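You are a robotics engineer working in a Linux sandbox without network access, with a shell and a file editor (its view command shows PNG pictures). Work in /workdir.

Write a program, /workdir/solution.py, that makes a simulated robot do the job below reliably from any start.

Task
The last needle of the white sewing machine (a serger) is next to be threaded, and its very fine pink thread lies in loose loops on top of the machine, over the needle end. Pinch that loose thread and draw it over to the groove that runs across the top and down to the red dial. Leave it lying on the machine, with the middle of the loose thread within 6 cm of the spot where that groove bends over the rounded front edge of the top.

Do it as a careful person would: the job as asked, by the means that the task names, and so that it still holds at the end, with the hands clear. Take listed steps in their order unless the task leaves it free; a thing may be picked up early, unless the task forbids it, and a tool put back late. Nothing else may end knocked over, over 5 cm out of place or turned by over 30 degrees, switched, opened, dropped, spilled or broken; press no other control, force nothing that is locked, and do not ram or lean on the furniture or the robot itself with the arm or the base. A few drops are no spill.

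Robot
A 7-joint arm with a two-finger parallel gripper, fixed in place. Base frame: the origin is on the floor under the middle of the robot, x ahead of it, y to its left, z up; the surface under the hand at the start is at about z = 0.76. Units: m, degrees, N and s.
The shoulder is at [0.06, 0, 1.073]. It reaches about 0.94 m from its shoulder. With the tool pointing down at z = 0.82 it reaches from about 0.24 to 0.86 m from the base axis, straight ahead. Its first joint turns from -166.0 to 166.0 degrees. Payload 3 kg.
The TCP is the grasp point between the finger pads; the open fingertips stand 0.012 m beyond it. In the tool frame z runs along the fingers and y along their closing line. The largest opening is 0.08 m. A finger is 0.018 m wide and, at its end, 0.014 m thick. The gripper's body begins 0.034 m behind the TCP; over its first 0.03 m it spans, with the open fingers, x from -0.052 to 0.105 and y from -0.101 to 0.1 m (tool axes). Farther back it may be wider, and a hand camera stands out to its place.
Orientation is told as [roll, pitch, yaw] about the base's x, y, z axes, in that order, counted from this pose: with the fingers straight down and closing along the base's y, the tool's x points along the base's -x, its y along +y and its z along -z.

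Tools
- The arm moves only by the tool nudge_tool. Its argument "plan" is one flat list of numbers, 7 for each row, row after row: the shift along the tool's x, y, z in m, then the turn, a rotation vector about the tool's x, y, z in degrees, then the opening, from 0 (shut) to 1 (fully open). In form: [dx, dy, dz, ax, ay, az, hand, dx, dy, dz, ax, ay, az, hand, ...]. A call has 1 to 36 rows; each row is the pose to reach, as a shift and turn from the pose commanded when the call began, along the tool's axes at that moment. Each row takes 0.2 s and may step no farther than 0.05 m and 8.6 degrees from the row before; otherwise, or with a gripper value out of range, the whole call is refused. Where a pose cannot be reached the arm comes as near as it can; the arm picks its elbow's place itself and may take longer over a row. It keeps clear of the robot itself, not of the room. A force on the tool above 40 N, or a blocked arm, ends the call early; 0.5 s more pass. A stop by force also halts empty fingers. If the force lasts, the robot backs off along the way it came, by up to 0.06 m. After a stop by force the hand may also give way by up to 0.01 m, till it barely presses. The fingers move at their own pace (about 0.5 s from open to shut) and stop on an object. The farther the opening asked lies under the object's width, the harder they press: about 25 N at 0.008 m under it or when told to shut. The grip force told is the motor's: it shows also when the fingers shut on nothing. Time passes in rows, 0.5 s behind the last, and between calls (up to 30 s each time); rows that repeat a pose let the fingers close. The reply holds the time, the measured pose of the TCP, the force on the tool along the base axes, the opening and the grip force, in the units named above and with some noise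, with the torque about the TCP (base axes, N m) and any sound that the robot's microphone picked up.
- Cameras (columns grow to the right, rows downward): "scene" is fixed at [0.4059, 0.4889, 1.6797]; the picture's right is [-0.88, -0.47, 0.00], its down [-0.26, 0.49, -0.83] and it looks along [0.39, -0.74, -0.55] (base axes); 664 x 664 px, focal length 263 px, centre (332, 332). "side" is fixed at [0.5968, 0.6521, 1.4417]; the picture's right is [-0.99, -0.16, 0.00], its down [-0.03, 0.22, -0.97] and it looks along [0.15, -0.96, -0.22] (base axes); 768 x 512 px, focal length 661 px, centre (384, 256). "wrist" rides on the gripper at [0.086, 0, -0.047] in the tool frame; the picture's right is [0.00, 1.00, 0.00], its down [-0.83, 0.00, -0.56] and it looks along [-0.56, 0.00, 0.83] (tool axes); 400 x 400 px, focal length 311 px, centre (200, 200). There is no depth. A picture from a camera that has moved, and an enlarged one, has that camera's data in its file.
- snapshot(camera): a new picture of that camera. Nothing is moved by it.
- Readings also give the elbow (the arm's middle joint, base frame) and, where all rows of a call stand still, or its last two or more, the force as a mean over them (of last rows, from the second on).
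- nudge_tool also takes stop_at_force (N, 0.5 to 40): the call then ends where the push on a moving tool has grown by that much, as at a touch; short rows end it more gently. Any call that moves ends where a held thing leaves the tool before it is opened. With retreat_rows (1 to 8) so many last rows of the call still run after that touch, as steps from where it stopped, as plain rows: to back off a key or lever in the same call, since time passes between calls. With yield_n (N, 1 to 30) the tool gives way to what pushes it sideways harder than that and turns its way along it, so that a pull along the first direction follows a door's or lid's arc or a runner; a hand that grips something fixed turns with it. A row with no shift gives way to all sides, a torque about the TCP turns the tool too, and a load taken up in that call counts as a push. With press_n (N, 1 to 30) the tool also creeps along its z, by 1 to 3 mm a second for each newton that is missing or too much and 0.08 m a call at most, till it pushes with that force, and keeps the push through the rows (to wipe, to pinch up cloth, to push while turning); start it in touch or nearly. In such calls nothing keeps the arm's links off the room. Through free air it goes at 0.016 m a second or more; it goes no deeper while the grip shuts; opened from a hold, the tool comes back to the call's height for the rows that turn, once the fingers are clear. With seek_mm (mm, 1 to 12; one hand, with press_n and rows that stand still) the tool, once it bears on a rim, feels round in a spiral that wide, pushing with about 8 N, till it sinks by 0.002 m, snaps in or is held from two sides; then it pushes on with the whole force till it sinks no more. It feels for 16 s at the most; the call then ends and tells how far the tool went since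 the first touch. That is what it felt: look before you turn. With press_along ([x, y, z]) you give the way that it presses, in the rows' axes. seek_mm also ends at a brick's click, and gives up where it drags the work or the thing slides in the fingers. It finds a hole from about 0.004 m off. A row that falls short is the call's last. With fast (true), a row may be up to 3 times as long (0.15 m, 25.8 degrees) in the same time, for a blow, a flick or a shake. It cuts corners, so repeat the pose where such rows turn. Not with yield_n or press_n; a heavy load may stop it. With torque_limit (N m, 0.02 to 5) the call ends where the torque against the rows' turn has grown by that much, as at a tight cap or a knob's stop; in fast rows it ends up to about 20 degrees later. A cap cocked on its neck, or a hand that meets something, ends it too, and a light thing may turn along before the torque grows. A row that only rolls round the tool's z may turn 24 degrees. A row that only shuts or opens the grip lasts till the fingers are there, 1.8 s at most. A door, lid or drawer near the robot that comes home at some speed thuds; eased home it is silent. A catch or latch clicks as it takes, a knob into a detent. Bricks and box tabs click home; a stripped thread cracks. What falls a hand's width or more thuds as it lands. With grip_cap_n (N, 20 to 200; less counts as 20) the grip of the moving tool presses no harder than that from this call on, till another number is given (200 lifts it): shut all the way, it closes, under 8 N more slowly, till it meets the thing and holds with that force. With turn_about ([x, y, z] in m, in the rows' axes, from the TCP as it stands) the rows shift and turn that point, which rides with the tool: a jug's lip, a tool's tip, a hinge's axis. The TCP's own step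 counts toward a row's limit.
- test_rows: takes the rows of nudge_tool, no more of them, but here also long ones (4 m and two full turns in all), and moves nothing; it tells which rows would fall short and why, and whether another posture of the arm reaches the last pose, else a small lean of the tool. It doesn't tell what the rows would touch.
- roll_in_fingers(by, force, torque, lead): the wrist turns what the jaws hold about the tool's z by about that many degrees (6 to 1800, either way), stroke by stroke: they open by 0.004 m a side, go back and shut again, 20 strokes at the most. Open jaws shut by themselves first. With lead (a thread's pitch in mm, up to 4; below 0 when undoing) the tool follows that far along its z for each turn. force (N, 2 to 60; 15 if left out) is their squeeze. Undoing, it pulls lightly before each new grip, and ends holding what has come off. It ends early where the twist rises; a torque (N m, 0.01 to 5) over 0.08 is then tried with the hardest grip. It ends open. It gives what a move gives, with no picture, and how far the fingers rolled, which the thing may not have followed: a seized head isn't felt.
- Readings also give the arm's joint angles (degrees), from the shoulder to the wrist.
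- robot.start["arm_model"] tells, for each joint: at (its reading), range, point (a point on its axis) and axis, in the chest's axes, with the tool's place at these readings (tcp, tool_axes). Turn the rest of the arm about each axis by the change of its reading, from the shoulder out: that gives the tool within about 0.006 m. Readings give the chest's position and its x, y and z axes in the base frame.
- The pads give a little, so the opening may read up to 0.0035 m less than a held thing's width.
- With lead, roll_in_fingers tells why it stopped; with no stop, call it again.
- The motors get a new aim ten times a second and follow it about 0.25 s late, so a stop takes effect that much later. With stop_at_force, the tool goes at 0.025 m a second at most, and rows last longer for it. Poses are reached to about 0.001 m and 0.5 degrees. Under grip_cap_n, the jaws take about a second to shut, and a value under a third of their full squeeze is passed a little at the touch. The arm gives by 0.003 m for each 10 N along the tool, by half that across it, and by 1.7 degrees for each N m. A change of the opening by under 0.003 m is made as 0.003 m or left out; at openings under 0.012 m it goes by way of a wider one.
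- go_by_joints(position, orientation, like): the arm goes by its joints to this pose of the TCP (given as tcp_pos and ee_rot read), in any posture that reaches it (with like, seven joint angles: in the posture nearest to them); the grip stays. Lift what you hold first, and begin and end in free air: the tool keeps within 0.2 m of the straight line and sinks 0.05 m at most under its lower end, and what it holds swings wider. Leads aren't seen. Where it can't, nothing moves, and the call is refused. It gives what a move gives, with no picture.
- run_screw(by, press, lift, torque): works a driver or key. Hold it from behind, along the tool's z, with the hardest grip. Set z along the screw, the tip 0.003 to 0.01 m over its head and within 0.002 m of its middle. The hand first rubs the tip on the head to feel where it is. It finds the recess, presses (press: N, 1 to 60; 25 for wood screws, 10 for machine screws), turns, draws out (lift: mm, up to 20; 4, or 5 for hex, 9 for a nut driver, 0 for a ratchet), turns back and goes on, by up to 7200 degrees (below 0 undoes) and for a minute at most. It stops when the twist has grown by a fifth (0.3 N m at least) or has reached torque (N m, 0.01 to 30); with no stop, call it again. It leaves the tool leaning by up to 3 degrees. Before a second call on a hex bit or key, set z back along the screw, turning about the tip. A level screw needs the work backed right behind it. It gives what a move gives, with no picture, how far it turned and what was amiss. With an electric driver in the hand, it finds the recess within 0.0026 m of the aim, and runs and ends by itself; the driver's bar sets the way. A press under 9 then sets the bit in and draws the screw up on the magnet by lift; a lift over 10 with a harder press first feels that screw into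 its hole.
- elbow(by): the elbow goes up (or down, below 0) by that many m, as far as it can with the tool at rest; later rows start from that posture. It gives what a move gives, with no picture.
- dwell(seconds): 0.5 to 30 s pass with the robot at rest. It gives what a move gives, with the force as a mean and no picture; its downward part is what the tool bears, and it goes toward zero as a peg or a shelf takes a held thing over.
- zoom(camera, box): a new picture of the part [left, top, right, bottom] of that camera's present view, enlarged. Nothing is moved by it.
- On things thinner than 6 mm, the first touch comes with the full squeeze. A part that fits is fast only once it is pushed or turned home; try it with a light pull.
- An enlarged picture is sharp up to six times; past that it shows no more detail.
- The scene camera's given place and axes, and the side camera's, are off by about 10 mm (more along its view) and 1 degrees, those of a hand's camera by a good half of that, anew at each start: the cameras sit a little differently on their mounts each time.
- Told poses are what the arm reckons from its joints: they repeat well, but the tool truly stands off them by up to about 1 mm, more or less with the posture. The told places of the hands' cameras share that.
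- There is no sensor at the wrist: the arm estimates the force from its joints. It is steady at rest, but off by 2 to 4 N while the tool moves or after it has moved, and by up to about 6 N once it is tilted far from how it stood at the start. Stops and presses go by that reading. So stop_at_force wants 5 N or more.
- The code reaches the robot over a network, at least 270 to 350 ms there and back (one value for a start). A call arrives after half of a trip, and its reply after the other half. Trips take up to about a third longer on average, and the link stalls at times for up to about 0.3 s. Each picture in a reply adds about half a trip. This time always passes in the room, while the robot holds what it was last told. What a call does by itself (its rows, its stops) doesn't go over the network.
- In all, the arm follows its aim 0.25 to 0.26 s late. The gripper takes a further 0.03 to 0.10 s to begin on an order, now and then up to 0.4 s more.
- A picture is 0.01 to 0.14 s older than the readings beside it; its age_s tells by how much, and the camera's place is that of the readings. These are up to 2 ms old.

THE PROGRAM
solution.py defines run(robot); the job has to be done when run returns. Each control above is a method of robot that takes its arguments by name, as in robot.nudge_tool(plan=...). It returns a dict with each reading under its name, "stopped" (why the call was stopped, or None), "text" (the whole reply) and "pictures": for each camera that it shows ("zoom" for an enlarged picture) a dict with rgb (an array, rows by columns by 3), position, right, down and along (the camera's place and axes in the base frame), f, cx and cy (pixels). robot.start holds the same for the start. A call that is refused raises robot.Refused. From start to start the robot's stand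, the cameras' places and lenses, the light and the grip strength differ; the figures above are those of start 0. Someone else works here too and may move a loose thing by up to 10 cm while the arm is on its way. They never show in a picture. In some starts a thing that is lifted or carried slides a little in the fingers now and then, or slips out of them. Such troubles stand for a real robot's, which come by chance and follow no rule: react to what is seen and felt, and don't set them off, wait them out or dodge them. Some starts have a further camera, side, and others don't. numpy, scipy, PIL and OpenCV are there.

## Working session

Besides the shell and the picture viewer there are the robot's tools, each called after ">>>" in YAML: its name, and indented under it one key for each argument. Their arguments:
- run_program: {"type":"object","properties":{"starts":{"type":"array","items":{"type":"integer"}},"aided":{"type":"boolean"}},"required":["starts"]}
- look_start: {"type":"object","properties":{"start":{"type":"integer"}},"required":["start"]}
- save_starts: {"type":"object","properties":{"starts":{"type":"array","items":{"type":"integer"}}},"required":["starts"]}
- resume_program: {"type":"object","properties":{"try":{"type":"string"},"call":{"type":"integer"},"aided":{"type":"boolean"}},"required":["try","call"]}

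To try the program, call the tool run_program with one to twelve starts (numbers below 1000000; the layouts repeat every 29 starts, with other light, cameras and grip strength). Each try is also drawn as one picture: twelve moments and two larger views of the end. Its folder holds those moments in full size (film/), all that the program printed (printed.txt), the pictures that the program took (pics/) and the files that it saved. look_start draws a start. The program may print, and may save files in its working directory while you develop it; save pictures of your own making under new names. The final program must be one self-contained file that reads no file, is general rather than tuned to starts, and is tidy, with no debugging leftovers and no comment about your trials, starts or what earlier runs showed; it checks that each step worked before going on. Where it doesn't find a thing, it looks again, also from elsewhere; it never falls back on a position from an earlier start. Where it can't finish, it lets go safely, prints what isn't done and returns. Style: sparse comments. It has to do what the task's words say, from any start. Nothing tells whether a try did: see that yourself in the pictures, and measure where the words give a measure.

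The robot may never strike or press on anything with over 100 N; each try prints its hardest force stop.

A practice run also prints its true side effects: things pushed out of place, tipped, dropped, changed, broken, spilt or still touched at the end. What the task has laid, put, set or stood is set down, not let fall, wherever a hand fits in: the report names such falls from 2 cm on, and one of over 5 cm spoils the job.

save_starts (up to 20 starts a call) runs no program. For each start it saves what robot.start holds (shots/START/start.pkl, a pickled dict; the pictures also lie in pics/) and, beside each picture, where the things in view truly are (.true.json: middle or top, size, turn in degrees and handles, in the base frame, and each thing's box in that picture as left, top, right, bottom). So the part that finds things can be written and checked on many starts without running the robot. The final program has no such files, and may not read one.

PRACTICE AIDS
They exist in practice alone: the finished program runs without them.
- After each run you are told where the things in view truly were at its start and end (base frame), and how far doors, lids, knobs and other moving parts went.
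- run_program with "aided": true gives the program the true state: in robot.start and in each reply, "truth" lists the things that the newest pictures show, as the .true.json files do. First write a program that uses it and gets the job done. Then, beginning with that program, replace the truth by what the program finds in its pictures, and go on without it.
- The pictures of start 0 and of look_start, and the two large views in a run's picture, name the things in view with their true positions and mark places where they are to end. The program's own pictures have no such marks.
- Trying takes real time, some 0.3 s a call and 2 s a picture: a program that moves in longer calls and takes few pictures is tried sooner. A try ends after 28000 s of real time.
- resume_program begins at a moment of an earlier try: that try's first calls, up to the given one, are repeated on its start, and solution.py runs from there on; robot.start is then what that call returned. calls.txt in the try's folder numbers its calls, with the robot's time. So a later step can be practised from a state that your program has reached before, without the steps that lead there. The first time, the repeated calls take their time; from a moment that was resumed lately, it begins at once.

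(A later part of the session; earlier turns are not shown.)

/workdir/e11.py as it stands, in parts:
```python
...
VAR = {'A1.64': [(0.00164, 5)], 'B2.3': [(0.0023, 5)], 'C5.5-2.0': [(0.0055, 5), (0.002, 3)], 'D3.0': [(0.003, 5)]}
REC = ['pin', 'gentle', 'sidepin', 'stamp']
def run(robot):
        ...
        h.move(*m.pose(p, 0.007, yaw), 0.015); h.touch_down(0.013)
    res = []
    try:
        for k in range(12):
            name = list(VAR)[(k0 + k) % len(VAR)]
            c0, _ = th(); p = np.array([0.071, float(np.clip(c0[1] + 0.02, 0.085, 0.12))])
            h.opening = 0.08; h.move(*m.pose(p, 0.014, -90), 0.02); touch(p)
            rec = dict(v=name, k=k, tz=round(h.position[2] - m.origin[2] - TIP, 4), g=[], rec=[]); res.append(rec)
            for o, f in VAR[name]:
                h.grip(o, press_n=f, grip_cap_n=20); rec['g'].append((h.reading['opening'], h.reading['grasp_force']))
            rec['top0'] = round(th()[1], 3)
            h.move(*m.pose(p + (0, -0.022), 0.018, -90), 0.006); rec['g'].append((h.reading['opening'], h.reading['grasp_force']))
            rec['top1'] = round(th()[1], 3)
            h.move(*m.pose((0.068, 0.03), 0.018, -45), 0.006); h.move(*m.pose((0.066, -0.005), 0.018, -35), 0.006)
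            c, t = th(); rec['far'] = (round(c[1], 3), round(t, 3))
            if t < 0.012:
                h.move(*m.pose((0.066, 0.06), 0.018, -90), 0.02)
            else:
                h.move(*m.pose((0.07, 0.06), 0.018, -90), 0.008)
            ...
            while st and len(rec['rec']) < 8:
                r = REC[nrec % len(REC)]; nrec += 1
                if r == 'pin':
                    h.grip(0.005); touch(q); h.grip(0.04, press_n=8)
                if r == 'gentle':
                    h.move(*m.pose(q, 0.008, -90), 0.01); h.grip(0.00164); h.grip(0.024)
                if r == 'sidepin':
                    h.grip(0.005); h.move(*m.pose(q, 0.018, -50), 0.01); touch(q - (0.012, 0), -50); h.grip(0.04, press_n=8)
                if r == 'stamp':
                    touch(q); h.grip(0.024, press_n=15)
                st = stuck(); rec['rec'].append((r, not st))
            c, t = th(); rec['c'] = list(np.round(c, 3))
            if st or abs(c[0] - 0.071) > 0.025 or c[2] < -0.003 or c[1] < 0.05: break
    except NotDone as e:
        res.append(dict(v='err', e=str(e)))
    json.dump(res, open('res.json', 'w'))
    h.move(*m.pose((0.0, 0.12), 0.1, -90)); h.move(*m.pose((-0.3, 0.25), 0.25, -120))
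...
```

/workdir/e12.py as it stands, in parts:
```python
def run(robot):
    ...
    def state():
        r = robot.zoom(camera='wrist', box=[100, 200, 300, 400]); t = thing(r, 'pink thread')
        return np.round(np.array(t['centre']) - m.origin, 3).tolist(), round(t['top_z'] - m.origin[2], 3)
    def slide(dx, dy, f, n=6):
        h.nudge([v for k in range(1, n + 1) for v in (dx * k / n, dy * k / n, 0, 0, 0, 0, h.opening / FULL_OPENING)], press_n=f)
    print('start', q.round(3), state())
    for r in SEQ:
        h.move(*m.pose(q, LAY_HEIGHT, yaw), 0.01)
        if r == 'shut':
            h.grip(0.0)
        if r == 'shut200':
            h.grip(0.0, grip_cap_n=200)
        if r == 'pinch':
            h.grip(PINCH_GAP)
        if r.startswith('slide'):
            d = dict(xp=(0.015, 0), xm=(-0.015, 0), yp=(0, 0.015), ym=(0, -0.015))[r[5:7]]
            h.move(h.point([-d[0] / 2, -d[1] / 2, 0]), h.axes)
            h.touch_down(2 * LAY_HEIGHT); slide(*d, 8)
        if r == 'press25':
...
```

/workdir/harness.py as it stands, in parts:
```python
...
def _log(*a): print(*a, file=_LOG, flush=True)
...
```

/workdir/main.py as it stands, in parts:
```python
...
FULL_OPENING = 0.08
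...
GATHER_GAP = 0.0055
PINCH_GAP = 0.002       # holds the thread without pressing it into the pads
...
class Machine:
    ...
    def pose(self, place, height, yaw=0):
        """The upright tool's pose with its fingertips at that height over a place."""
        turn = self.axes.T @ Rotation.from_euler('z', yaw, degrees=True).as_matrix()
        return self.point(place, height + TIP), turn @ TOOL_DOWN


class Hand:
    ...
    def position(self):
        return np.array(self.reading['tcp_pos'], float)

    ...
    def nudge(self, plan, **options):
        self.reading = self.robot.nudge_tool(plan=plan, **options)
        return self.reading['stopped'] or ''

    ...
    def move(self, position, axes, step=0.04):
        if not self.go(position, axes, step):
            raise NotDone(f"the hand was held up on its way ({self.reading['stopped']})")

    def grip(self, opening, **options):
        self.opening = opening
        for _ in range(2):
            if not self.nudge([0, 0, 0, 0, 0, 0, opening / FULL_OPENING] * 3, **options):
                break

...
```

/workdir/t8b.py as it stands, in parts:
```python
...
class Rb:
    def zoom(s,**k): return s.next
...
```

```bash
cd /workdir && python3 summ.py 'runs/032*'
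```

```text
032_start72 err[1, -1, 1] S313:99 P(70,109,-90,0.08) H12.6* H12.7* H12.2* D0.0 S236:44 true [27, 13, 0] d=30 top1.078
032_start73 err[-1, 0, 1] S304:98 P(69,110,-90,0.08) H9.0* H9.8* H6.7* D9.3* D8.1* D0.0 S241:34 true [28, -1, 0] d=28 top1.078
032_start74 err[0, 1, -1] S306:100 P(70,102,-90,0.08) H10.7* H12.8* H13.3* D0.0 S239:36 true [34, -6, 0] d=35 top1.078
032_start75 err[-1, 2, -1] S309:99 P(73,108,-90,0.08) H7.1* H7.8* H8.3* D0.0 S231:43 true [32, 10, 0] d=34 top1.078
032_start76 err[-1, 2, 0] S347:92 P(71,106,-90,0.08) H13.8* H12.5* H7.7* D0.0 S211:34 true [26, -4, 0] d=26 top1.078
032_start77 err[-2, -1, -2] S302:99 P(70,109,-90,0.08) H13.3* H9.2* H5.5* D0.0 S183:37 true [31, 1, 0] d=31 top1.078
032_start78 err[1, -3, -1] S329:100 P(72,112,-90,0.08) H6.6* H7.6* H8.7* D0.0 S207:31 true [30, -7, 0] d=31 top1.078
032_start79 err[-1, 1, -2] S321:99 P(73,104,-90,0.08) H9.4* H8.8* H8.5* D0.0 S209:33 true [31, -5, 0] d=31 top1.078
032_start80 err[0, -1, 0] S311:99 P(69,109,-90,0.08) H8.9* H14.5* H11.8* D0.0 S186:26 true [24, -4, 0] d=24 top1.078
032_start81 err[-1, 0, 0] S307:98 P(72,105,-90,0.08) H11.0* H8.9* H9.1* D0.0 S206:36 true [31, -4, 0] d=31 top1.078
032_start82 err[-2, 0, -3] S319:100 P(73,109,-90,0.08) H14.9* H11.2* H13.3* D0.0 S234:34 true [30, -9, -1] d=31 top1.078
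032_start1001 err[1, 0, -2] S312:101 P(73,111,-90,0.08) H10.9* H11.5* H7.1* D0.0 S204:31 true [30, -7, 0] d=31 top1.078
```

```bash
cd /workdir && cat > inj.py <<'EOF'

_holds = Hand.holds_thread; _n = [0]
def _inj(s):
    _n[0] += 1
    k = int(abs(s.robot.start['pictures']['wrist']['position'][0]) * 1e5) % 2 + 1
    if _n[0] == k:
        _log('## DROP'); s.grip(0.012); s.grip(PINCH_GAP)
    return _holds(s)
Hand.holds_thread = _inj
EOF
cat main.py harness.py inj.py > solution.py
```

```text
(no output)
```

>>> run_program:
  starts: [83,84,85,86,87,88,89,90,91,92]
  aided: true

```text
start 83: the program ran to its end; ended at 85 s after 50 calls; force stops 0; side effects: none; picture: runs/033_start83/film.png
truly, at the start (base frame, m): pink thread middle [0.767, 0.055, 1.075]; serger middle [0.796, -0.052, 1.005], turned -90.0 degrees
truly, at the end (base frame, m): pink thread middle [0.755, -0.029, 1.075]; serger middle [0.796, -0.052, 1.005], turned -90.0 degrees
truly, parts that move: red tension dial turns from -60 (shut) to 60 (open) degrees: -0 at the start, -0 to -0 on the way, -0 at the end; green tension dial turns from -60 (shut) to 60 (open) degrees: -0 at the start, -0 to -0 on the way, -0 at the end; yellow tension dial turns from -60 (shut) to 60 (open) degrees: -0 at the start, -0 to -0 on the way, -0 at the end; blue tension dial turns from -60 (shut) to 60 (open) degrees: -0 at the start, -0 to -0 on the way, -0 at the end; needle air button slides from 0 (shut) to 3 (open) mm: -0 at the start, -0 to -0 on the way, -0 at the end; foot pressure dial turns from -60 (shut) to 60 (open) degrees: -0 at the start, -0 to -0 on the way, -0 at the end; presser foot slides from -1 (shut) to 5 (open) mm: -0 at the start, -0.1 to -0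 on the way, -0.1 at the end; foot lever turns from -8 (shut) to 36 (open) degrees: -0 at the start, -0.9 to -0 on the way, -0.9 at the end
Done: the middle of the thread lies 2.5 cm from the bend of the groove.

start 84: the program ran to its end; ended at 82 s after 50 calls; force stops 0; side effects: none; picture: runs/033_start84/film.png
truly, at the start (base frame, m): pink thread middle [0.767, 0.055, 1.075]; serger middle [0.796, -0.052, 1.005], turned -90.0 degrees
truly, at the end (base frame, m): pink thread middle [0.759, -0.023, 1.075]; serger middle [0.796, -0.052, 1.005], turned -90.0 degrees
truly, parts that move: red tension dial turns from -60 (shut) to 60 (open) degrees: -0 at the start, -0 to -0 on the way, 0 at the end; green tension dial turns from -60 (shut) to 60 (open) degrees: -0 at the start, -0 to -0 on the way, 0 at the end; yellow tension dial turns from -60 (shut) to 60 (open) degrees: -0 at the start, -0 to -0 on the way, 0 at the end; blue tension dial turns from -60 (shut) to 60 (open) degrees: -0 at the start, -0 to -0 on the way, 0 at the end; needle air button slides from 0 (shut) to 3 (open) mm: -0 at the start, -0 to -0 on the way, -0 at the end; foot pressure dial turns from -60 (shut) to 60 (open) degrees: -0 at the start, -0 to -0 on the way, -0 at the end; presser foot slides from -1 (shut) to 5 (open) mm: -0 at the start, -0.1 to -0 on the way, -0.1 at the end; foot lever turns from -8 (shut) to 36 (open) degrees: -0 at the start, -0.9 to -0 on the way, -0.9 at the end
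Done: the middle of the thread lies 3.5 cm from the bend of the groove.

start 85: the program ran to its end; ended at 84 s after 50 calls; force stops 0; side effects: none; picture: runs/033_start85/film.png
truly, at the start (base frame, m): pink thread middle [0.767, 0.055, 1.075]; serger middle [0.796, -0.052, 1.005], turned -90.0 degrees
truly, at the end (base frame, m): pink thread middle [0.754, -0.012, 1.074]; serger middle [0.796, -0.052, 1.005], turned -90.0 degrees
truly, parts that move: red tension dial turns from -60 (shut) to 60 (open) degrees: -0 at the start, -0 to -0 on the way, 0 at the end; green tension dial turns from -60 (shut) to 60 (open) degrees: -0 at the start, -0 to -0 on the way, 0 at the end; yellow tension dial turns from -60 (shut) to 60 (open) degrees: -0 at the start, -0 to -0 on the way, 0 at the end; blue tension dial turns from -60 (shut) to 60 (open) degrees: -0 at the start, -0 to -0 on the way, 0 at the end; needle air button slides from 0 (shut) to 3 (open) mm: -0 at the start, -0 to -0 on the way, -0 at the end; foot pressure dial turns from -60 (shut) to 60 (open) degrees: -0 at the start, -0 to -0 on the way, 0 at the end; needle bar slides from 0 (shut) to 25 (open) mm: 0 at the start, 0 to 0 on the way, 0 at the end; presser foot slides from -1 (shut) to 5 (open) mm: -0 at the start, -0.1 to -0 on the way, -0.1 at the end
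Done: the middle of the thread lies 3.5 cm from the bend of the groove.

start 86: the program ran to its end; ended at 92 s after 52 calls; force stops 0; side effects: none; picture: runs/033_start86/film.png
truly, at the start (base frame, m): pink thread middle [0.767, 0.055, 1.075]; serger middle [0.796, -0.052, 1.005], turned -90.0 degrees
truly, at the end (base frame, m): pink thread middle [0.753, -0.018, 1.075]; serger middle [0.796, -0.052, 1.005], turned -90.0 degrees
truly, parts that move: red tension dial turns from -60 (shut) to 60 (open) degrees: -0 at the start, -0 to -0 on the way, -0 at the end; green tension dial turns from -60 (shut) to 60 (open) degrees: -0 at the start, -0 to -0 on the way, -0 at the end; yellow tension dial turns from -60 (shut) to 60 (open) degrees: -0 at the start, -0 to -0 on the way, -0 at the end; blue tension dial turns from -60 (shut) to 60 (open) degrees: -0 at the start, -0 to -0 on the way, -0 at the end; needle air button slides from 0 (shut) to 3 (open) mm: -0 at the start, -0 to -0 on the way, -0 at the end; foot pressure dial turns from -60 (shut) to 60 (open) degrees: -0 at the start, -0 to -0 on the way, -0 at the end; presser foot slides from -1 (shut) to 5 (open) mm: -0 at the start, -0.2 to -0 on the way, -0.2 at the end; foot lever turns from -8 (shut) to 36 (open) degrees: -0 at the start, -1 to -0 on the way, -1 at the end
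Done: the middle of the thread lies 3.2 cm from the bend of the groove.

start 87: the program ran to its end; ended at 87 s after 52 calls; force stops 0; side effects: none; picture: runs/033_start87/film.png
truly, at the start (base frame, m): pink thread middle [0.817, 0.005, 1.075]; serger middle [0.845, -0.102, 1.005], turned -90.0 degrees
truly, at the end (base frame, m): pink thread middle [0.814, -0.076, 1.075]; serger middle [0.845, -0.102, 1.005], turned -90.0 degrees
truly, parts that move: red tension dial turns from -60 (shut) to 60 (open) degrees: -0 at the start, -0 to -0 on the way, -0 at the end; green tension dial turns from -60 (shut) to 60 (open) degrees: -0 at the start, -0 to -0 on the way, -0 at the end; yellow tension dial turns from -60 (shut) to 60 (open) degrees: -0 at the start, -0 to -0 on the way, -0 at the end; blue tension dial turns from -60 (shut) to 60 (open) degrees: -0 at the start, -0 to -0 on the way, -0 at the end; needle air button slides from 0 (shut) to 3 (open) mm: -0 at the start, -0 to -0 on the way, -0 at the end; foot pressure dial turns from -60 (shut) to 60 (open) degrees: -0 at the start, -0 to -0 on the way, 0 at the end; stitch width dial turns from -60 (shut) to 60 (open) degrees: 0 at the start, 0 to 0 on the way, -0 at the end; presser foot slides from -1 (shut) to 5 (open) mm: -0 at the start, -0.2 to -0 on the way, -0.2 at the end
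Done: the middle of the thread lies 3.8 cm from the bend of the groove.

start 88: the program ran to its end; ended at 74 s after 43 calls; force stops 1, the hardest at 40 N; side effects: none; picture: runs/033_start88/film.png
truly, at the start (base frame, m): pink thread middle [0.767, 0.105, 1.075]; serger middle [0.796, -0.002, 1.005], turned -90.0 degrees
truly, at the end (base frame, m): pink thread middle [0.756, 0.031, 1.075]; serger middle [0.796, -0.002, 1.005], turned -90.0 degrees
truly, parts that move: red tension dial turns from -60 (shut) to 60 (open) degrees: -0 at the start, -0 to -0 on the way, -0 at the end; green tension dial turns from -60 (shut) to 60 (open) degrees: -0 at the start, -0 to -0 on the way, -0 at the end; yellow tension dial turns from -60 (shut) to 60 (open) degrees: -0 at the start, -0 to -0 on the way, -0 at the end; blue tension dial turns from -60 (shut) to 60 (open) degrees: -0 at the start, -0 to -0 on the way, -0 at the end; needle air button slides from 0 (shut) to 3 (open) mm: -0 at the start, -0 to -0 on the way, -0 at the end; foot pressure dial turns from -60 (shut) to 60 (open) degrees: -0 at the start, -0 to -0 on the way, -0 at the end; needle bar slides from 0 (shut) to 25 (open) mm: 0 at the start, 0 to 0 on the way, 0 at the end; presser foot slides from -1 (shut) to 5 (open) mm: -0 at the start, -0.2 to -0 on the way, -0.2 at the end
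Done: the middle of the thread lies 3.2 cm from the bend of the groove.

start 89: the program ran to its end; ended at 82 s after 50 calls; force stops 0; side effects: none; picture: runs/033_start89/film.png
truly, at the start (base frame, m): pink thread middle [0.767, 0.055, 1.075]; serger middle [0.796, -0.052, 1.005], turned -90.0 degrees
truly, at the end (base frame, m): pink thread middle [0.759, -0.027, 1.075]; serger middle [0.796, -0.052, 1.005], turned -90.0 degrees
truly, parts that move: red tension dial turns from -60 (shut) to 60 (open) degrees: -0 at the start, -0 to -0 on the way, 0 at the end; green tension dial turns from -60 (shut) to 60 (open) degrees: -0 at the start, -0 to -0 on the way, 0 at the end; yellow tension dial turns from -60 (shut) to 60 (open) degrees: -0 at the start, -0 to -0 on the way, 0 at the end; blue tension dial turns from -60 (shut) to 60 (open) degrees: -0 at the start, -0 to -0 on the way, 0 at the end; needle air button slides from 0 (shut) to 3 (open) mm: -0 at the start, -0 to -0 on the way, -0 at the end; foot pressure dial turns from -60 (shut) to 60 (open) degrees: -0 at the start, -0 to -0 on the way, 0 at the end; stitch width dial turns from -60 (shut) to 60 (open) degrees: 0 at the start, 0 to 0 on the way, -0 at the end; presser foot slides from -1 (shut) to 5 (open) mm: -0 at the start, -0.1 to -0 on the way, -0.1 at the end
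Done: the middle of the thread lies 3.0 cm from the bend of the groove.

start 90: the program ran to its end; ended at 84 s after 52 calls; force stops 0; side effects: none; picture: runs/033_start90/film.png
truly, at the start (base frame, m): pink thread middle [0.817, 0.005, 1.075]; serger middle [0.846, -0.102, 1.005], turned -90.0 degrees
truly, at the end (base frame, m): pink thread middle [0.803, -0.077, 1.074]; serger middle [0.846, -0.102, 1.005], turned -90.0 degrees
truly, parts that move: red tension dial turns from -60 (shut) to 60 (open) degrees: -0 at the start, -0 to -0 on the way, -0 at the end; green tension dial turns from -60 (shut) to 60 (open) degrees: -0 at the start, -0 to -0 on the way, -0 at the end; yellow tension dial turns from -60 (shut) to 60 (open) degrees: -0 at the start, -0 to -0 on the way, -0 at the end; blue tension dial turns from -60 (shut) to 60 (open) degrees: -0 at the start, -0 to -0 on the way, -0 at the end; needle air button slides from 0 (shut) to 3 (open) mm: -0 at the start, -0 to -0 on the way, -0 at the end; foot pressure dial turns from -60 (shut) to 60 (open) degrees: -0 at the start, -0 to -0 on the way, -0 at the end; presser foot slides from -1 (shut) to 5 (open) mm: -0 at the start, -0.1 to -0 on the way, -0.1 at the end; foot lever turns from -8 (shut) to 36 (open) degrees: -0 at the start, -0.9 to -0 on the way, -0.9 at the end
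Done: the middle of the thread lies 2.6 cm from the bend of the groove.

start 91: the program ran to its end; ended at 83 s after 50 calls; force stops 0; side effects: none; picture: runs/033_start91/film.png
truly, at the start (base frame, m): pink thread middle [0.767, 0.105, 1.075]; serger middle [0.796, -0.002, 1.005], turned -90.0 degrees
truly, at the end (base frame, m): pink thread middle [0.76, 0.025, 1.074]; serger middle [0.796, -0.002, 1.005], turned -90.0 degrees
truly, parts that move: red tension dial turns from -60 (shut) to 60 (open) degrees: -0 at the start, -0 to -0 on the way, -0 at the end; green tension dial turns from -60 (shut) to 60 (open) degrees: -0 at the start, -0 to -0 on the way, -0 at the end; yellow tension dial turns from -60 (shut) to 60 (open) degrees: -0 at the start, -0 to -0 on the way, -0 at the end; blue tension dial turns from -60 (shut) to 60 (open) degrees: -0 at the start, -0 to -0 on the way, -0 at the end; needle air button slides from 0 (shut) to 3 (open) mm: -0 at the start, -0 to -0 on the way, -0 at the end; foot pressure dial turns from -60 (shut) to 60 (open) degrees: -0 at the start, -0 to -0 on the way, -0 at the end; presser foot slides from -1 (shut) to 5 (open) mm: -0 at the start, -0.1 to -0 on the way, -0.1 at the end; feed dog slides from -3 (shut) to 3 (open) mm: 0 at the start, 0 to 0 on the way, 0 at the end
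Done: the middle of the thread lies 3.3 cm from the bend of the groove.

start 92: the program ran to its end; ended at 91 s after 54 calls; force stops 0; side effects: none; picture: runs/033_start92/film.png
truly, at the start (base frame, m): pink thread middle [0.767, 0.055, 1.075]; serger middle [0.796, -0.052, 1.005], turned -90.0 degrees
truly, at the end (base frame, m): pink thread middle [0.75, -0.022, 1.075]; serger middle [0.796, -0.052, 1.005], turned -90.0 degrees
truly, parts that move: red tension dial turns from -60 (shut) to 60 (open) degrees: -0 at the start, -0 to -0 on the way, -0 at the end; green tension dial turns from -60 (shut) to 60 (open) degrees: -0 at the start, -0 to -0 on the way, -0 at the end; yellow tension dial turns from -60 (shut) to 60 (open) degrees: -0 at the start, -0 to -0 on the way, -0 at the end; blue tension dial turns from -60 (shut) to 60 (open) degrees: -0 at the start, -0 to -0 on the way, -0 at the end; needle air button slides from 0 (shut) to 3 (open) mm: -0 at the start, -0 to -0 on the way, -0 at the end; foot pressure dial turns from -60 (shut) to 60 (open) degrees: -0 at the start, -0 to -0 on the way, -0 at the end; presser foot slides from -1 (shut) to 5 (open) mm: -0 at the start, -0.2 to -0 on the way, -0.2 at the end; foot lever turns from -8 (shut) to 36 (open) degrees: -0 at the start, -1 to -0 on the way, -1 at the end
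Done: the middle of the thread lies 2.6 cm from the bend of the groove.
```

```bash
cd /workdir && python3 summ.py 'runs/033*'
```

```text
033_start83 err[-1, -1, 0] S312:100 P(70,109,-90,0.08) H0.0 S242:92 P(70,113,-65,0.08) H9.3* H12.5* H7.5* D0.0 S182:25 true [25, -9, 0] d=27 top1.081
033_start84 err[-1, 2, -1] S320:96 P(70,109,-90,0.08) H12.8 H0.0 S290:75 P(60,77,-90,0.08) H7.8* H9.6* H3.8* D0.0 S213:35 true [29, -3, 0] d=29 top1.078
033_start85 err[-4, 2, -3] S302:99 P(72,109,-90,0.08) H15.9 H0.0 S267:80 P(62,77,-90,0.08) H11.8* H14.0* H7.9* D0.0 S233:35 true [24, 8, -1] d=25 top1.078
033_start86 err[-1, 0, -2] S307:99 P(71,106,-90,0.08) H16.5 H4.9 H0.0 S265:84 P(65,78,-90,0.08) H9.8* H14.3* H10.9* D0.0 S215:32 true [23, 2, 0] d=23 top1.078
033_start87 err[0, -1, -2] S309:100 P(71,108,-90,0.08) H9.2 H7.0 H0.8 S265:77 P(79,96,-65,0.08) H8.6* H10.1* H7.9* D0.0 S204:38 true [35, -6, 0] d=36 top1.078
033_start88 err[1, 2, -2] S317:98 !grip:the force on the tool  P(70,109,-90,0.08) H10.4* H4.1* H7.0* D4.6* D3.3* D0.0 S195:32 true [26, 1, 0] d=26 top1.078
033_start89 err[3, 3, -1] S309:100 P(70,109,-90,0.08) H14.2 H0.0 S260:83 P(66,77,-90,0.08) H7.4* H9.6* H6.6* D0.0 S182:30 true [29, -7, 0] d=30 top1.081
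033_start90 err[-3, -1, -4] S325:99 P(76,108,-90,0.08) H6.3 H2.9 H0.0 S243:80 P(73,76,-90,0.08) H12.0* H11.4* H6.3* D0.0 S197:26 true [23, -7, -1] d=24 top1.079
033_start91 err[0, 2, -4] S334:96 P(73,109,-90,0.08) H18.2 H0.0 S277:75 P(67,76,-90,0.08) H14.4* H12.9* H13.0* D0.0 S238:33 true [30, -5, -1] d=30 top1.078
033_start92 err[-1, 2, -1] S319:100 P(70,109,-90,0.08) H12.4 H6.3 H0.0 S233:80 P(50,77,-90,0.08) H7.7* H11.7* H3.4* D0.0 S199:26 true [20, -2, 0] d=20 top1.078
```

```bash
cd /workdir && sed -n 4,16p runs/033_start88/log.txt | cut -c1-260; python3 - <<'EOF'
import pickle
R=pickle.load(open('/workdir/runs/033_start88/rec.pkl','rb'))
for n,k,r in R:
    if n.startswith('nudge') and r['stopped'] and 'grip' in n: print(r['text'][:900])
EOF
grep -l "grip.*force on the tool" runs/0*/log.txt
```

```text
## survey (317, [0.7679, 0.106, 1.073], [0.7291, 0.0161, 1.073], 0.0979) 0.1s
nudge<go<move<pinch_thread 11.5 [0.733, 0.139, 1.1448] [0.1, -0.2, -90.2] F [0.6, -0.7, 0.1] op 0.08 0.0 [([0.767, 0.105, 1.075], 1.078)] 
nudge<go<move<pinch_thread 13.3 [0.7624, 0.1385, 1.1029] [0.0, 0.1, -90.1] F [-0.6, 0.2, 0.1] op 0.08 0.1 [([0.767, 0.105, 1.075], 1.078)] 
nudge<touch_down<pinch_thread<g 16.5 [0.7624, 0.1383, 1.0867] [-0.1, 0.2, -90.1] F [0.0, 0.3, -0.9] op 0.08 0.1 [([0.767, 0.105, 1.075], 1.078)] stopped in row 12: the force on the tool changed by as much as was asked; the commanded pose now lies on the r
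nudge<grip<pinch_thread<g 21.3 [0.7625, 0.1383, 1.0868] [0.2, 0.1, -90.1] F [-0.3, -0.7, 5.9] op 0.0059 0.0 [([0.763, 0.105, 1.075], 1.078)] 
nudge<grip<pinch_thread<g 22.6 [0.7622, 0.1384, 1.0867] [0.1, 0.1, -90.1] F [-1.6, -1.9, 0.2] op 0.0025 0.2 [([0.764, 0.105, 1.075], 1.078)] stopped in row 2: the force on the tool passed its limit at 40 N (the readings are from after the stop); the c
nudge<grip<pinch_thread<g 24.0 [0.7621, 0.1384, 1.0868] [0.2, 0.1, -90.1] F [-0.8, -1.1, 3.9] op 0.0023 0.1 [([0.764, 0.105, 1.075], 1.078)] 
## pinch_thread ([0.7621, 0.1388, 1.0748], -90, 0.08) 0.4s
nudge<go<draw_over<move_thread 26.2 [0.7612, 0.1128, 1.1025] [0.1, 0.1, -90.1] F [-0.8, -1.8, -0.8] op 0.0021 0.2 [([0.766, 0.093, 1.079], 1.092)] 
## DROP
nudge<grip<draw_over 27.9 [0.7611, 0.113, 1.1023] [0.1, 0.1, -90.0] F [-1.2, -1.7, -0.8] op 0.012 0.0 [([0.766, 0.094, 1.076], 1.091)] 
nudge<grip<draw_over 33.1 [0.7611, 0.113, 1.1023] [0.1, 0.1, -90.0] F [-1.0, -1.5, -0.8] op 0.0013 0.0 [([0.765, 0.095, 1.075], 1.091)] 
## tips 0.004 10.433033620197069 [1.091]
t: 22.6
tcp_pos: [0.7622, 0.1384, 1.0867]
ee_rot: [0.1, 0.1, -90.1]
force: [-1.6, -1.9, 0.2]
mean force: [-55.86, -1.59, 59.64]
moment: [0.12, -0.01, -0.05]
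opening: 0.0025
grasp_force: 0.2
joint angles: [18.7, 31.7, -10.7, 71.7, 5.8, 77.0, 98.3]
elbow: [0.288, 0.0609, 1.2989]
joints allow a turn about the tool's z of: [20.0, -320.0]
chest position: [0.0001, -0.0002, 1.0729]
chest axes: [[1.0, 0.0, 0.0], [0.0, 1.0, 0.0], [0.0, 0.0, 1.0]]
stops so far: 1, the hardest at 40 N
stopped in row 2: the force on the tool passed its limit at 40 N (the readings are from after the stop); the commanded pose is now the measured one
runs/033_start88/log.txt
```

```bash
cd /workdir && cat > t11.py <<'EOF'
import pickle,glob,re,numpy as np,sys,collections
S=collections.defaultdict(list)
for d in sorted(sum([glob.glob(a) for a in sys.argv[1:]],[])):
    try: R=pickle.load(open(d+'/rec.pkl','rb'))
    except Exception: continue
    for n,k,r in R:
        if n.startswith('nudge') and 'grip<' in n and 'press_n' in k:
            m=re.search(r'mean force: (\[.*\])',r['text'])
            f=np.linalg.norm(eval(m.group(1))) if m else np.linalg.norm(r['force'])
            S[(n.split('<')[2],k['press_n'])].append((round(float(f),1),d[5:],r['opening'],r['grasp_force']))
for k,v in S.items(): print(k,len(v),sorted(v)[::-1][:6], np.median([x[0] for x in v]))
EOF
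python3 t11.py 'runs/01[679]*' 'runs/020*' 'runs/03[23]*'
```

```text
('pinch_thread', 5) 74 [(6.6, '017_start33', 0.0017, 2.4), (6.5, '017_start32', 0.0, 25.7), (6.5, '017_start29', 0.002, 1.5), (6.3, '020_start67', 0.0052, 1.0), (6.3, '019_start51', 0.0061, 1.2), (6.1, '032_start74', 0.0049, 0.4)] 5.3
('pinch_thread', 3) 58 [(81.7, '033_start88', 0.0025, 0.2), (4.5, '019_start51', 0.0017, 0.7), (4.4, '033_start84', 0.0021, 0.1), (4.4, '019_start48', 0.0019, 0.1), (4.3, '033_start90', 0.0018, 0.0), (4.3, '032_start76', 0.0016, 0.0)] 3.6
```

```bash
cd /workdir && sed -n 10,15p runs/033_start88/calls.txt && cat > e13.py <<'EOF'


def run(robot):
    import re
    def show(tag, r):
        t = [t for t in r.get('truth') or [] if t['name'] == 'pink thread']
        print(tag, r['tcp_pos'], r['force'], re.findall(r'mean force: \[.*\]', r['text']), r['opening'], r['grasp_force'], (r['stopped'] or '')[:70], [x['top_z'] for x in t])
    o = PINCH_GAP / FULL_OPENING; g = GATHER_GAP / FULL_OPENING
    show('start', robot.start)
    if V == 1: r = robot.nudge_tool(plan=[0, 0, 0, 0, 0, 0, o] * 3, press_n=3)
    if V == 2: r = robot.nudge_tool(plan=[0, 0, -0.0015, 0, 0, 0, g] * 2 + [0, 0, -0.0015, 0, 0, 0, o] * 3)
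    if V == 3: r = robot.nudge_tool(plan=[0, 0, 0, 0, 0, 0, o] * 3)
    show('close', r)
    show('lift', robot.nudge_tool(plan=[0, 0, -0.009, 0, 0, 0, o, 0, 0, -0.018, 0, 0, 0, o]))
    show('z', robot.zoom(camera='wrist', box=[150, 250, 250, 350]))
EOF
(cat main.py e13.py; echo V=1) > solution.py
```

```text
10 13.3 s nudge_tool
11 16.5 s nudge_tool
12 21.3 s nudge_tool
13 22.6 s nudge_tool
14 24.0 s nudge_tool
15 26.2 s nudge_tool
```

>>> resume_program:
  try: "033_start88"
  call: 12
  aided: true

```text
start 88: the program crashed; ended at 24 s after 3 calls; force stops 1, the hardest at 40 N; side effects: none; picture: runs/034_start88/film.png
truly, at the start (base frame, m): pink thread middle [0.767, 0.105, 1.075]; serger middle [0.796, -0.002, 1.005], turned -90.0 degrees
truly, at the end (base frame, m): pink thread middle [0.766, 0.108, 1.075]; serger middle [0.796, -0.002, 1.005], turned -90.0 degrees; foot pressure dial middle [0.758, 0.207, 1.018], turned to -0.0 degrees (shut -60.0, open 60.0); needle air button middle [0.696, 0.16, 0.983], slid to -0.0 (shut 0.0, open 0.003); red tension dial middle [0.691, 0.028, 1.026], turned to -0.0 degrees (shut -60.0, open 60.0); green tension dial middle [0.691, 0.001, 1.026], turned to -0.0 degrees (shut -60.0, open 60.0); needle bar middle [0.721, 0.112, 0.927], slid to 0.0 (shut 0.0, open 0.025); yellow tension dial middle [0.691, -0.025, 1.026], turned to -0.0 degrees (shut -60.0, open 60.0); blue tension dial middle [0.691, -0.051, 1.026], turned to -0.0 degrees (shut -60.0, open 60.0); presser foot middle [0.739, 0.114, 0.887], slid to -0.0001 (shut -0.001, open 0.005); feed dog middle [0.72, 0.115, 0.869], slid to 0.0 (shut -0.003, open 0.003); feed thread middle [0.926, -0.055, 1.066]; looper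 fine-tuning knob middle [0.749, 0.015, 0.878], turned to -0.0 degrees (shut -90.0, open 50.0); workbook middle [0.928, 0.218, 0.897], turned -90.0 degrees; laminated threading chart middle [0.919, 0.258, 0.896], turned -90.0 degrees; looper air button middle [0.714, -0.035, 0.86], slid to -0.0 (shut 0.0, open 0.002)
truly, parts that move: red tension dial turns from -60 (shut) to 60 (open) degrees: -0 at the start, -0 to -0 on the way, -0 at the end; green tension dial turns from -60 (shut) to 60 (open) degrees: -0 at the start, -0 to -0 on the way, -0 at the end; yellow tension dial turns from -60 (shut) to 60 (open) degrees: -0 at the start, -0 to -0 on the way, -0 at the end; blue tension dial turns from -60 (shut) to 60 (open) degrees: -0 at the start, -0 to -0 on the way, -0 at the end; needle air button slides from 0 (shut) to 3 (open) mm: -0 at the start, -0 to -0 on the way, -0 at the end; foot pressure dial turns from -60 (shut) to 60 (open) degrees: -0 at the start, -0 to -0 on the way, -0 at the end; needle bar slides from 0 (shut) to 25 (open) mm: 0 at the start, 0 to 0 on the way, 0 at the end; presser foot slides from -1 (shut) to 5 (open) mm: -0 at the start, -0.1 to -0 on the way, -0.1 at the end
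start [0.7624, 0.1383, 1.0865] [-0.3, -0.7, 5.9] ['mean force: [0.13, -0.72, 5.3]'] 0.0059 0.1  [1.078]
close [0.7621, 0.1384, 1.0864] [-1.6, -1.9, 0.2] ['mean force: [-55.86, -1.59, 59.64]'] 0.0025 0.2 stopped in row 2: the force on the tool passed its limit at 40 N (the  [1.078]
lift [0.7619, 0.1387, 1.1044] [-1.0, -1.2, -1.8] [] 0.0025 0.0  [1.092]
Traceback (most recent call last):
  File "solution.py", line 470, in run
    show('z', robot.zoom(camera='wrist', box=[150, 250, 250, 350]))
    ~~~~^^^^^^^^^^^^^^^^^^^^^^^^^^^^^^^^^^^^^^^^^^^^^^^^^^^^^^^^^^^
  File "solution.py", line 462, in show
    print(tag, r['tcp_pos'], r['force'], re.findall(r'mean force: \[.*\]', r['text']), r['opening'], r['grasp_force'], (r['stopped'] or '')[:70], [x['top_z'] for x in t])
               ~^^^^^^^^^^^
KeyError: 'tcp_pos'
```

```bash
cd /workdir && sed -i "s/^    show('z'.*/    robot.nudge_tool(plan=[v for k in range(1,11) for v in (0,0,-0.002*k,0,0,0,0.3)]+[v for k in range(1,11) for v in (0,-0.03*k,-0.02-0.02*k,0,0,0,0.3)]); robot.zoom(camera='wrist', box=[0, 0, 20, 20])/" e13.py && (cat main.py e13.py; echo V=2) > solution.py
```

```text
(no output)
```

>>> resume_program:
  try: "033_start88"
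  call: 12
  aided: true

```text
start 88: the program ran to its end; ended at 30 s after 4 calls; force stops 0; side effects: none; picture: runs/035_start88/film.png
truly, at the start (base frame, m): pink thread middle [0.767, 0.105, 1.075]; serger middle [0.796, -0.002, 1.005], turned -90.0 degrees
truly, at the end (base frame, m): pink thread middle [0.763, 0.106, 1.075]; serger middle [0.796, -0.002, 1.005], turned -90.0 degrees; red tension dial middle [0.691, 0.028, 1.026], turned to 0.0 degrees (shut -60.0, open 60.0); green tension dial middle [0.691, 0.001, 1.026], turned to 0.0 degrees (shut -60.0, open 60.0); yellow tension dial middle [0.691, -0.025, 1.026], turned to 0.0 degrees (shut -60.0, open 60.0); needle air button middle [0.696, 0.16, 0.983], slid to -0.0 (shut 0.0, open 0.003); blue tension dial middle [0.691, -0.051, 1.026], turned to 0.0 degrees (shut -60.0, open 60.0); foot pressure dial middle [0.758, 0.207, 1.018], turned to -0.0 degrees (shut -60.0, open 60.0)
truly, parts that move: foot pressure dial turns from -60 (shut) to 60 (open) degrees: -0 at the start, -0 to -0 on the way, -0 at the end; needle air button slides from 0 (shut) to 3 (open) mm: -0 at the start, -0 to -0 on the way, -0 at the end; red tension dial turns from -60 (shut) to 60 (open) degrees: 0 at the start, 0 to 0 on the way, 0 at the end; green tension dial turns from -60 (shut) to 60 (open) degrees: 0 at the start, 0 to 0 on the way, 0 at the end; needle bar slides from 0 (shut) to 25 (open) mm: 0 at the start, 0 to 0 on the way, 0 at the end; yellow tension dial turns from -60 (shut) to 60 (open) degrees: 0 at the start, 0 to 0 on the way, 0 at the end; presser foot slides from -1 (shut) to 5 (open) mm: -0.1 at the start, -0.1 to -0.1 on the way, -0.1 at the end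; blue tension dial turns from -60 (shut) to 60 (open) degrees: 0 at the start, 0 to 0 on the way, 0 at the end
start [0.7624, 0.1383, 1.0865] [-0.3, -0.7, 5.9] ['mean force: [0.13, -0.72, 5.3]'] 0.0059 0.1  [1.078]
close [0.7621, 0.1383, 1.0864] [-1.2, -1.6, 3.4] ['mean force: [-1.15, -1.5, 3.59]'] 0.0015 1.2  [1.078]
lift [0.7619, 0.1385, 1.1019] [-0.4, -0.6, -1.1] [] 0.0015 0.9  [1.091]
```

```bash
cd /workdir && python3 - <<'EOF'
s=open('e11.py').read()
i=s.index("VAR = "); j=s.index("def run")
s=s[:i]+"VAR = {'C': None, 'U3': 0.003, 'U4.5': 0.0045}\nREC = ['gentle', 'shut', 'stamp', 'shut']\n"+s[j:]
a=s[s.index("            for o, f in VAR[name]:"):s.index("            rec['top0']")]
b="""            h.grip(GATHER_GAP, press_n=5, grip_cap_n=20); z0 = h.position[2]; rec['g'].append((h.reading['opening'], h.reading['grasp_force']))
            if VAR[name] is None: st = h.nudge([0, 0, 0, 0, 0, 0, PINCH_GAP / FULL_OPENING] * 3, press_n=3)
            else: st = h.nudge([0, 0, -VAR[name], 0, 0, 0, GATHER_GAP / FULL_OPENING] * 2 + [0, 0, -VAR[name], 0, 0, 0, PINCH_GAP / FULL_OPENING] * 3)
            h.opening = PINCH_GAP; rec['stop'] = st[:60]; rec['dz'] = round(h.position[2] - z0, 4); rec['f'] = h.reading['force'][2]
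"""
s=s.replace(a,b)
s=s.replace("                if r == 'stamp':","                if r == 'shut':\n                    h.move(*m.pose(q, 0.006, -90), 0.01); h.grip(0)\n                if r == 'stamp':")
open('e14.py','w').write(s)
EOF
cat main.py e14.py > solution.py; cat > tab3.py <<'EOF'
import json,glob,sys,collections,numpy as np
V=collections.defaultdict(list); REC=collections.defaultdict(list)
for f in sum([glob.glob(a+'/res.json') for a in sys.argv[1:]],[]):
    for r in json.load(open(f)):
        V[r['v']].append(r)
        for n,ok in r.get('rec',[]): REC[n].append(ok)
for v,L in sorted(V.items()):
    if v=='err': print(L); continue
    L=[r for r in L if 'stuck' in r]
    print(v,len(L),'lifted',sum(r['top1']>0.012 for r in L),'far',sum(r['far'][1]>0.012 for r in L),'centroid',np.round(np.percentile([r['far'][0] for r in L],[50,75,90]),3),'stuck',sum(r['stuck'] for r in L),'stops',[r['stop'] for r in L if r['stop']],'dz',np.round(np.percentile([r['dz'] for r in L],[10,50,90]),4), 'first',[(r['far'][0]) for r in L if r['k']==0])
print({k:(sum(v),len(v)) for k,v in REC.items()})
EOF
```

```text
(no output)
```

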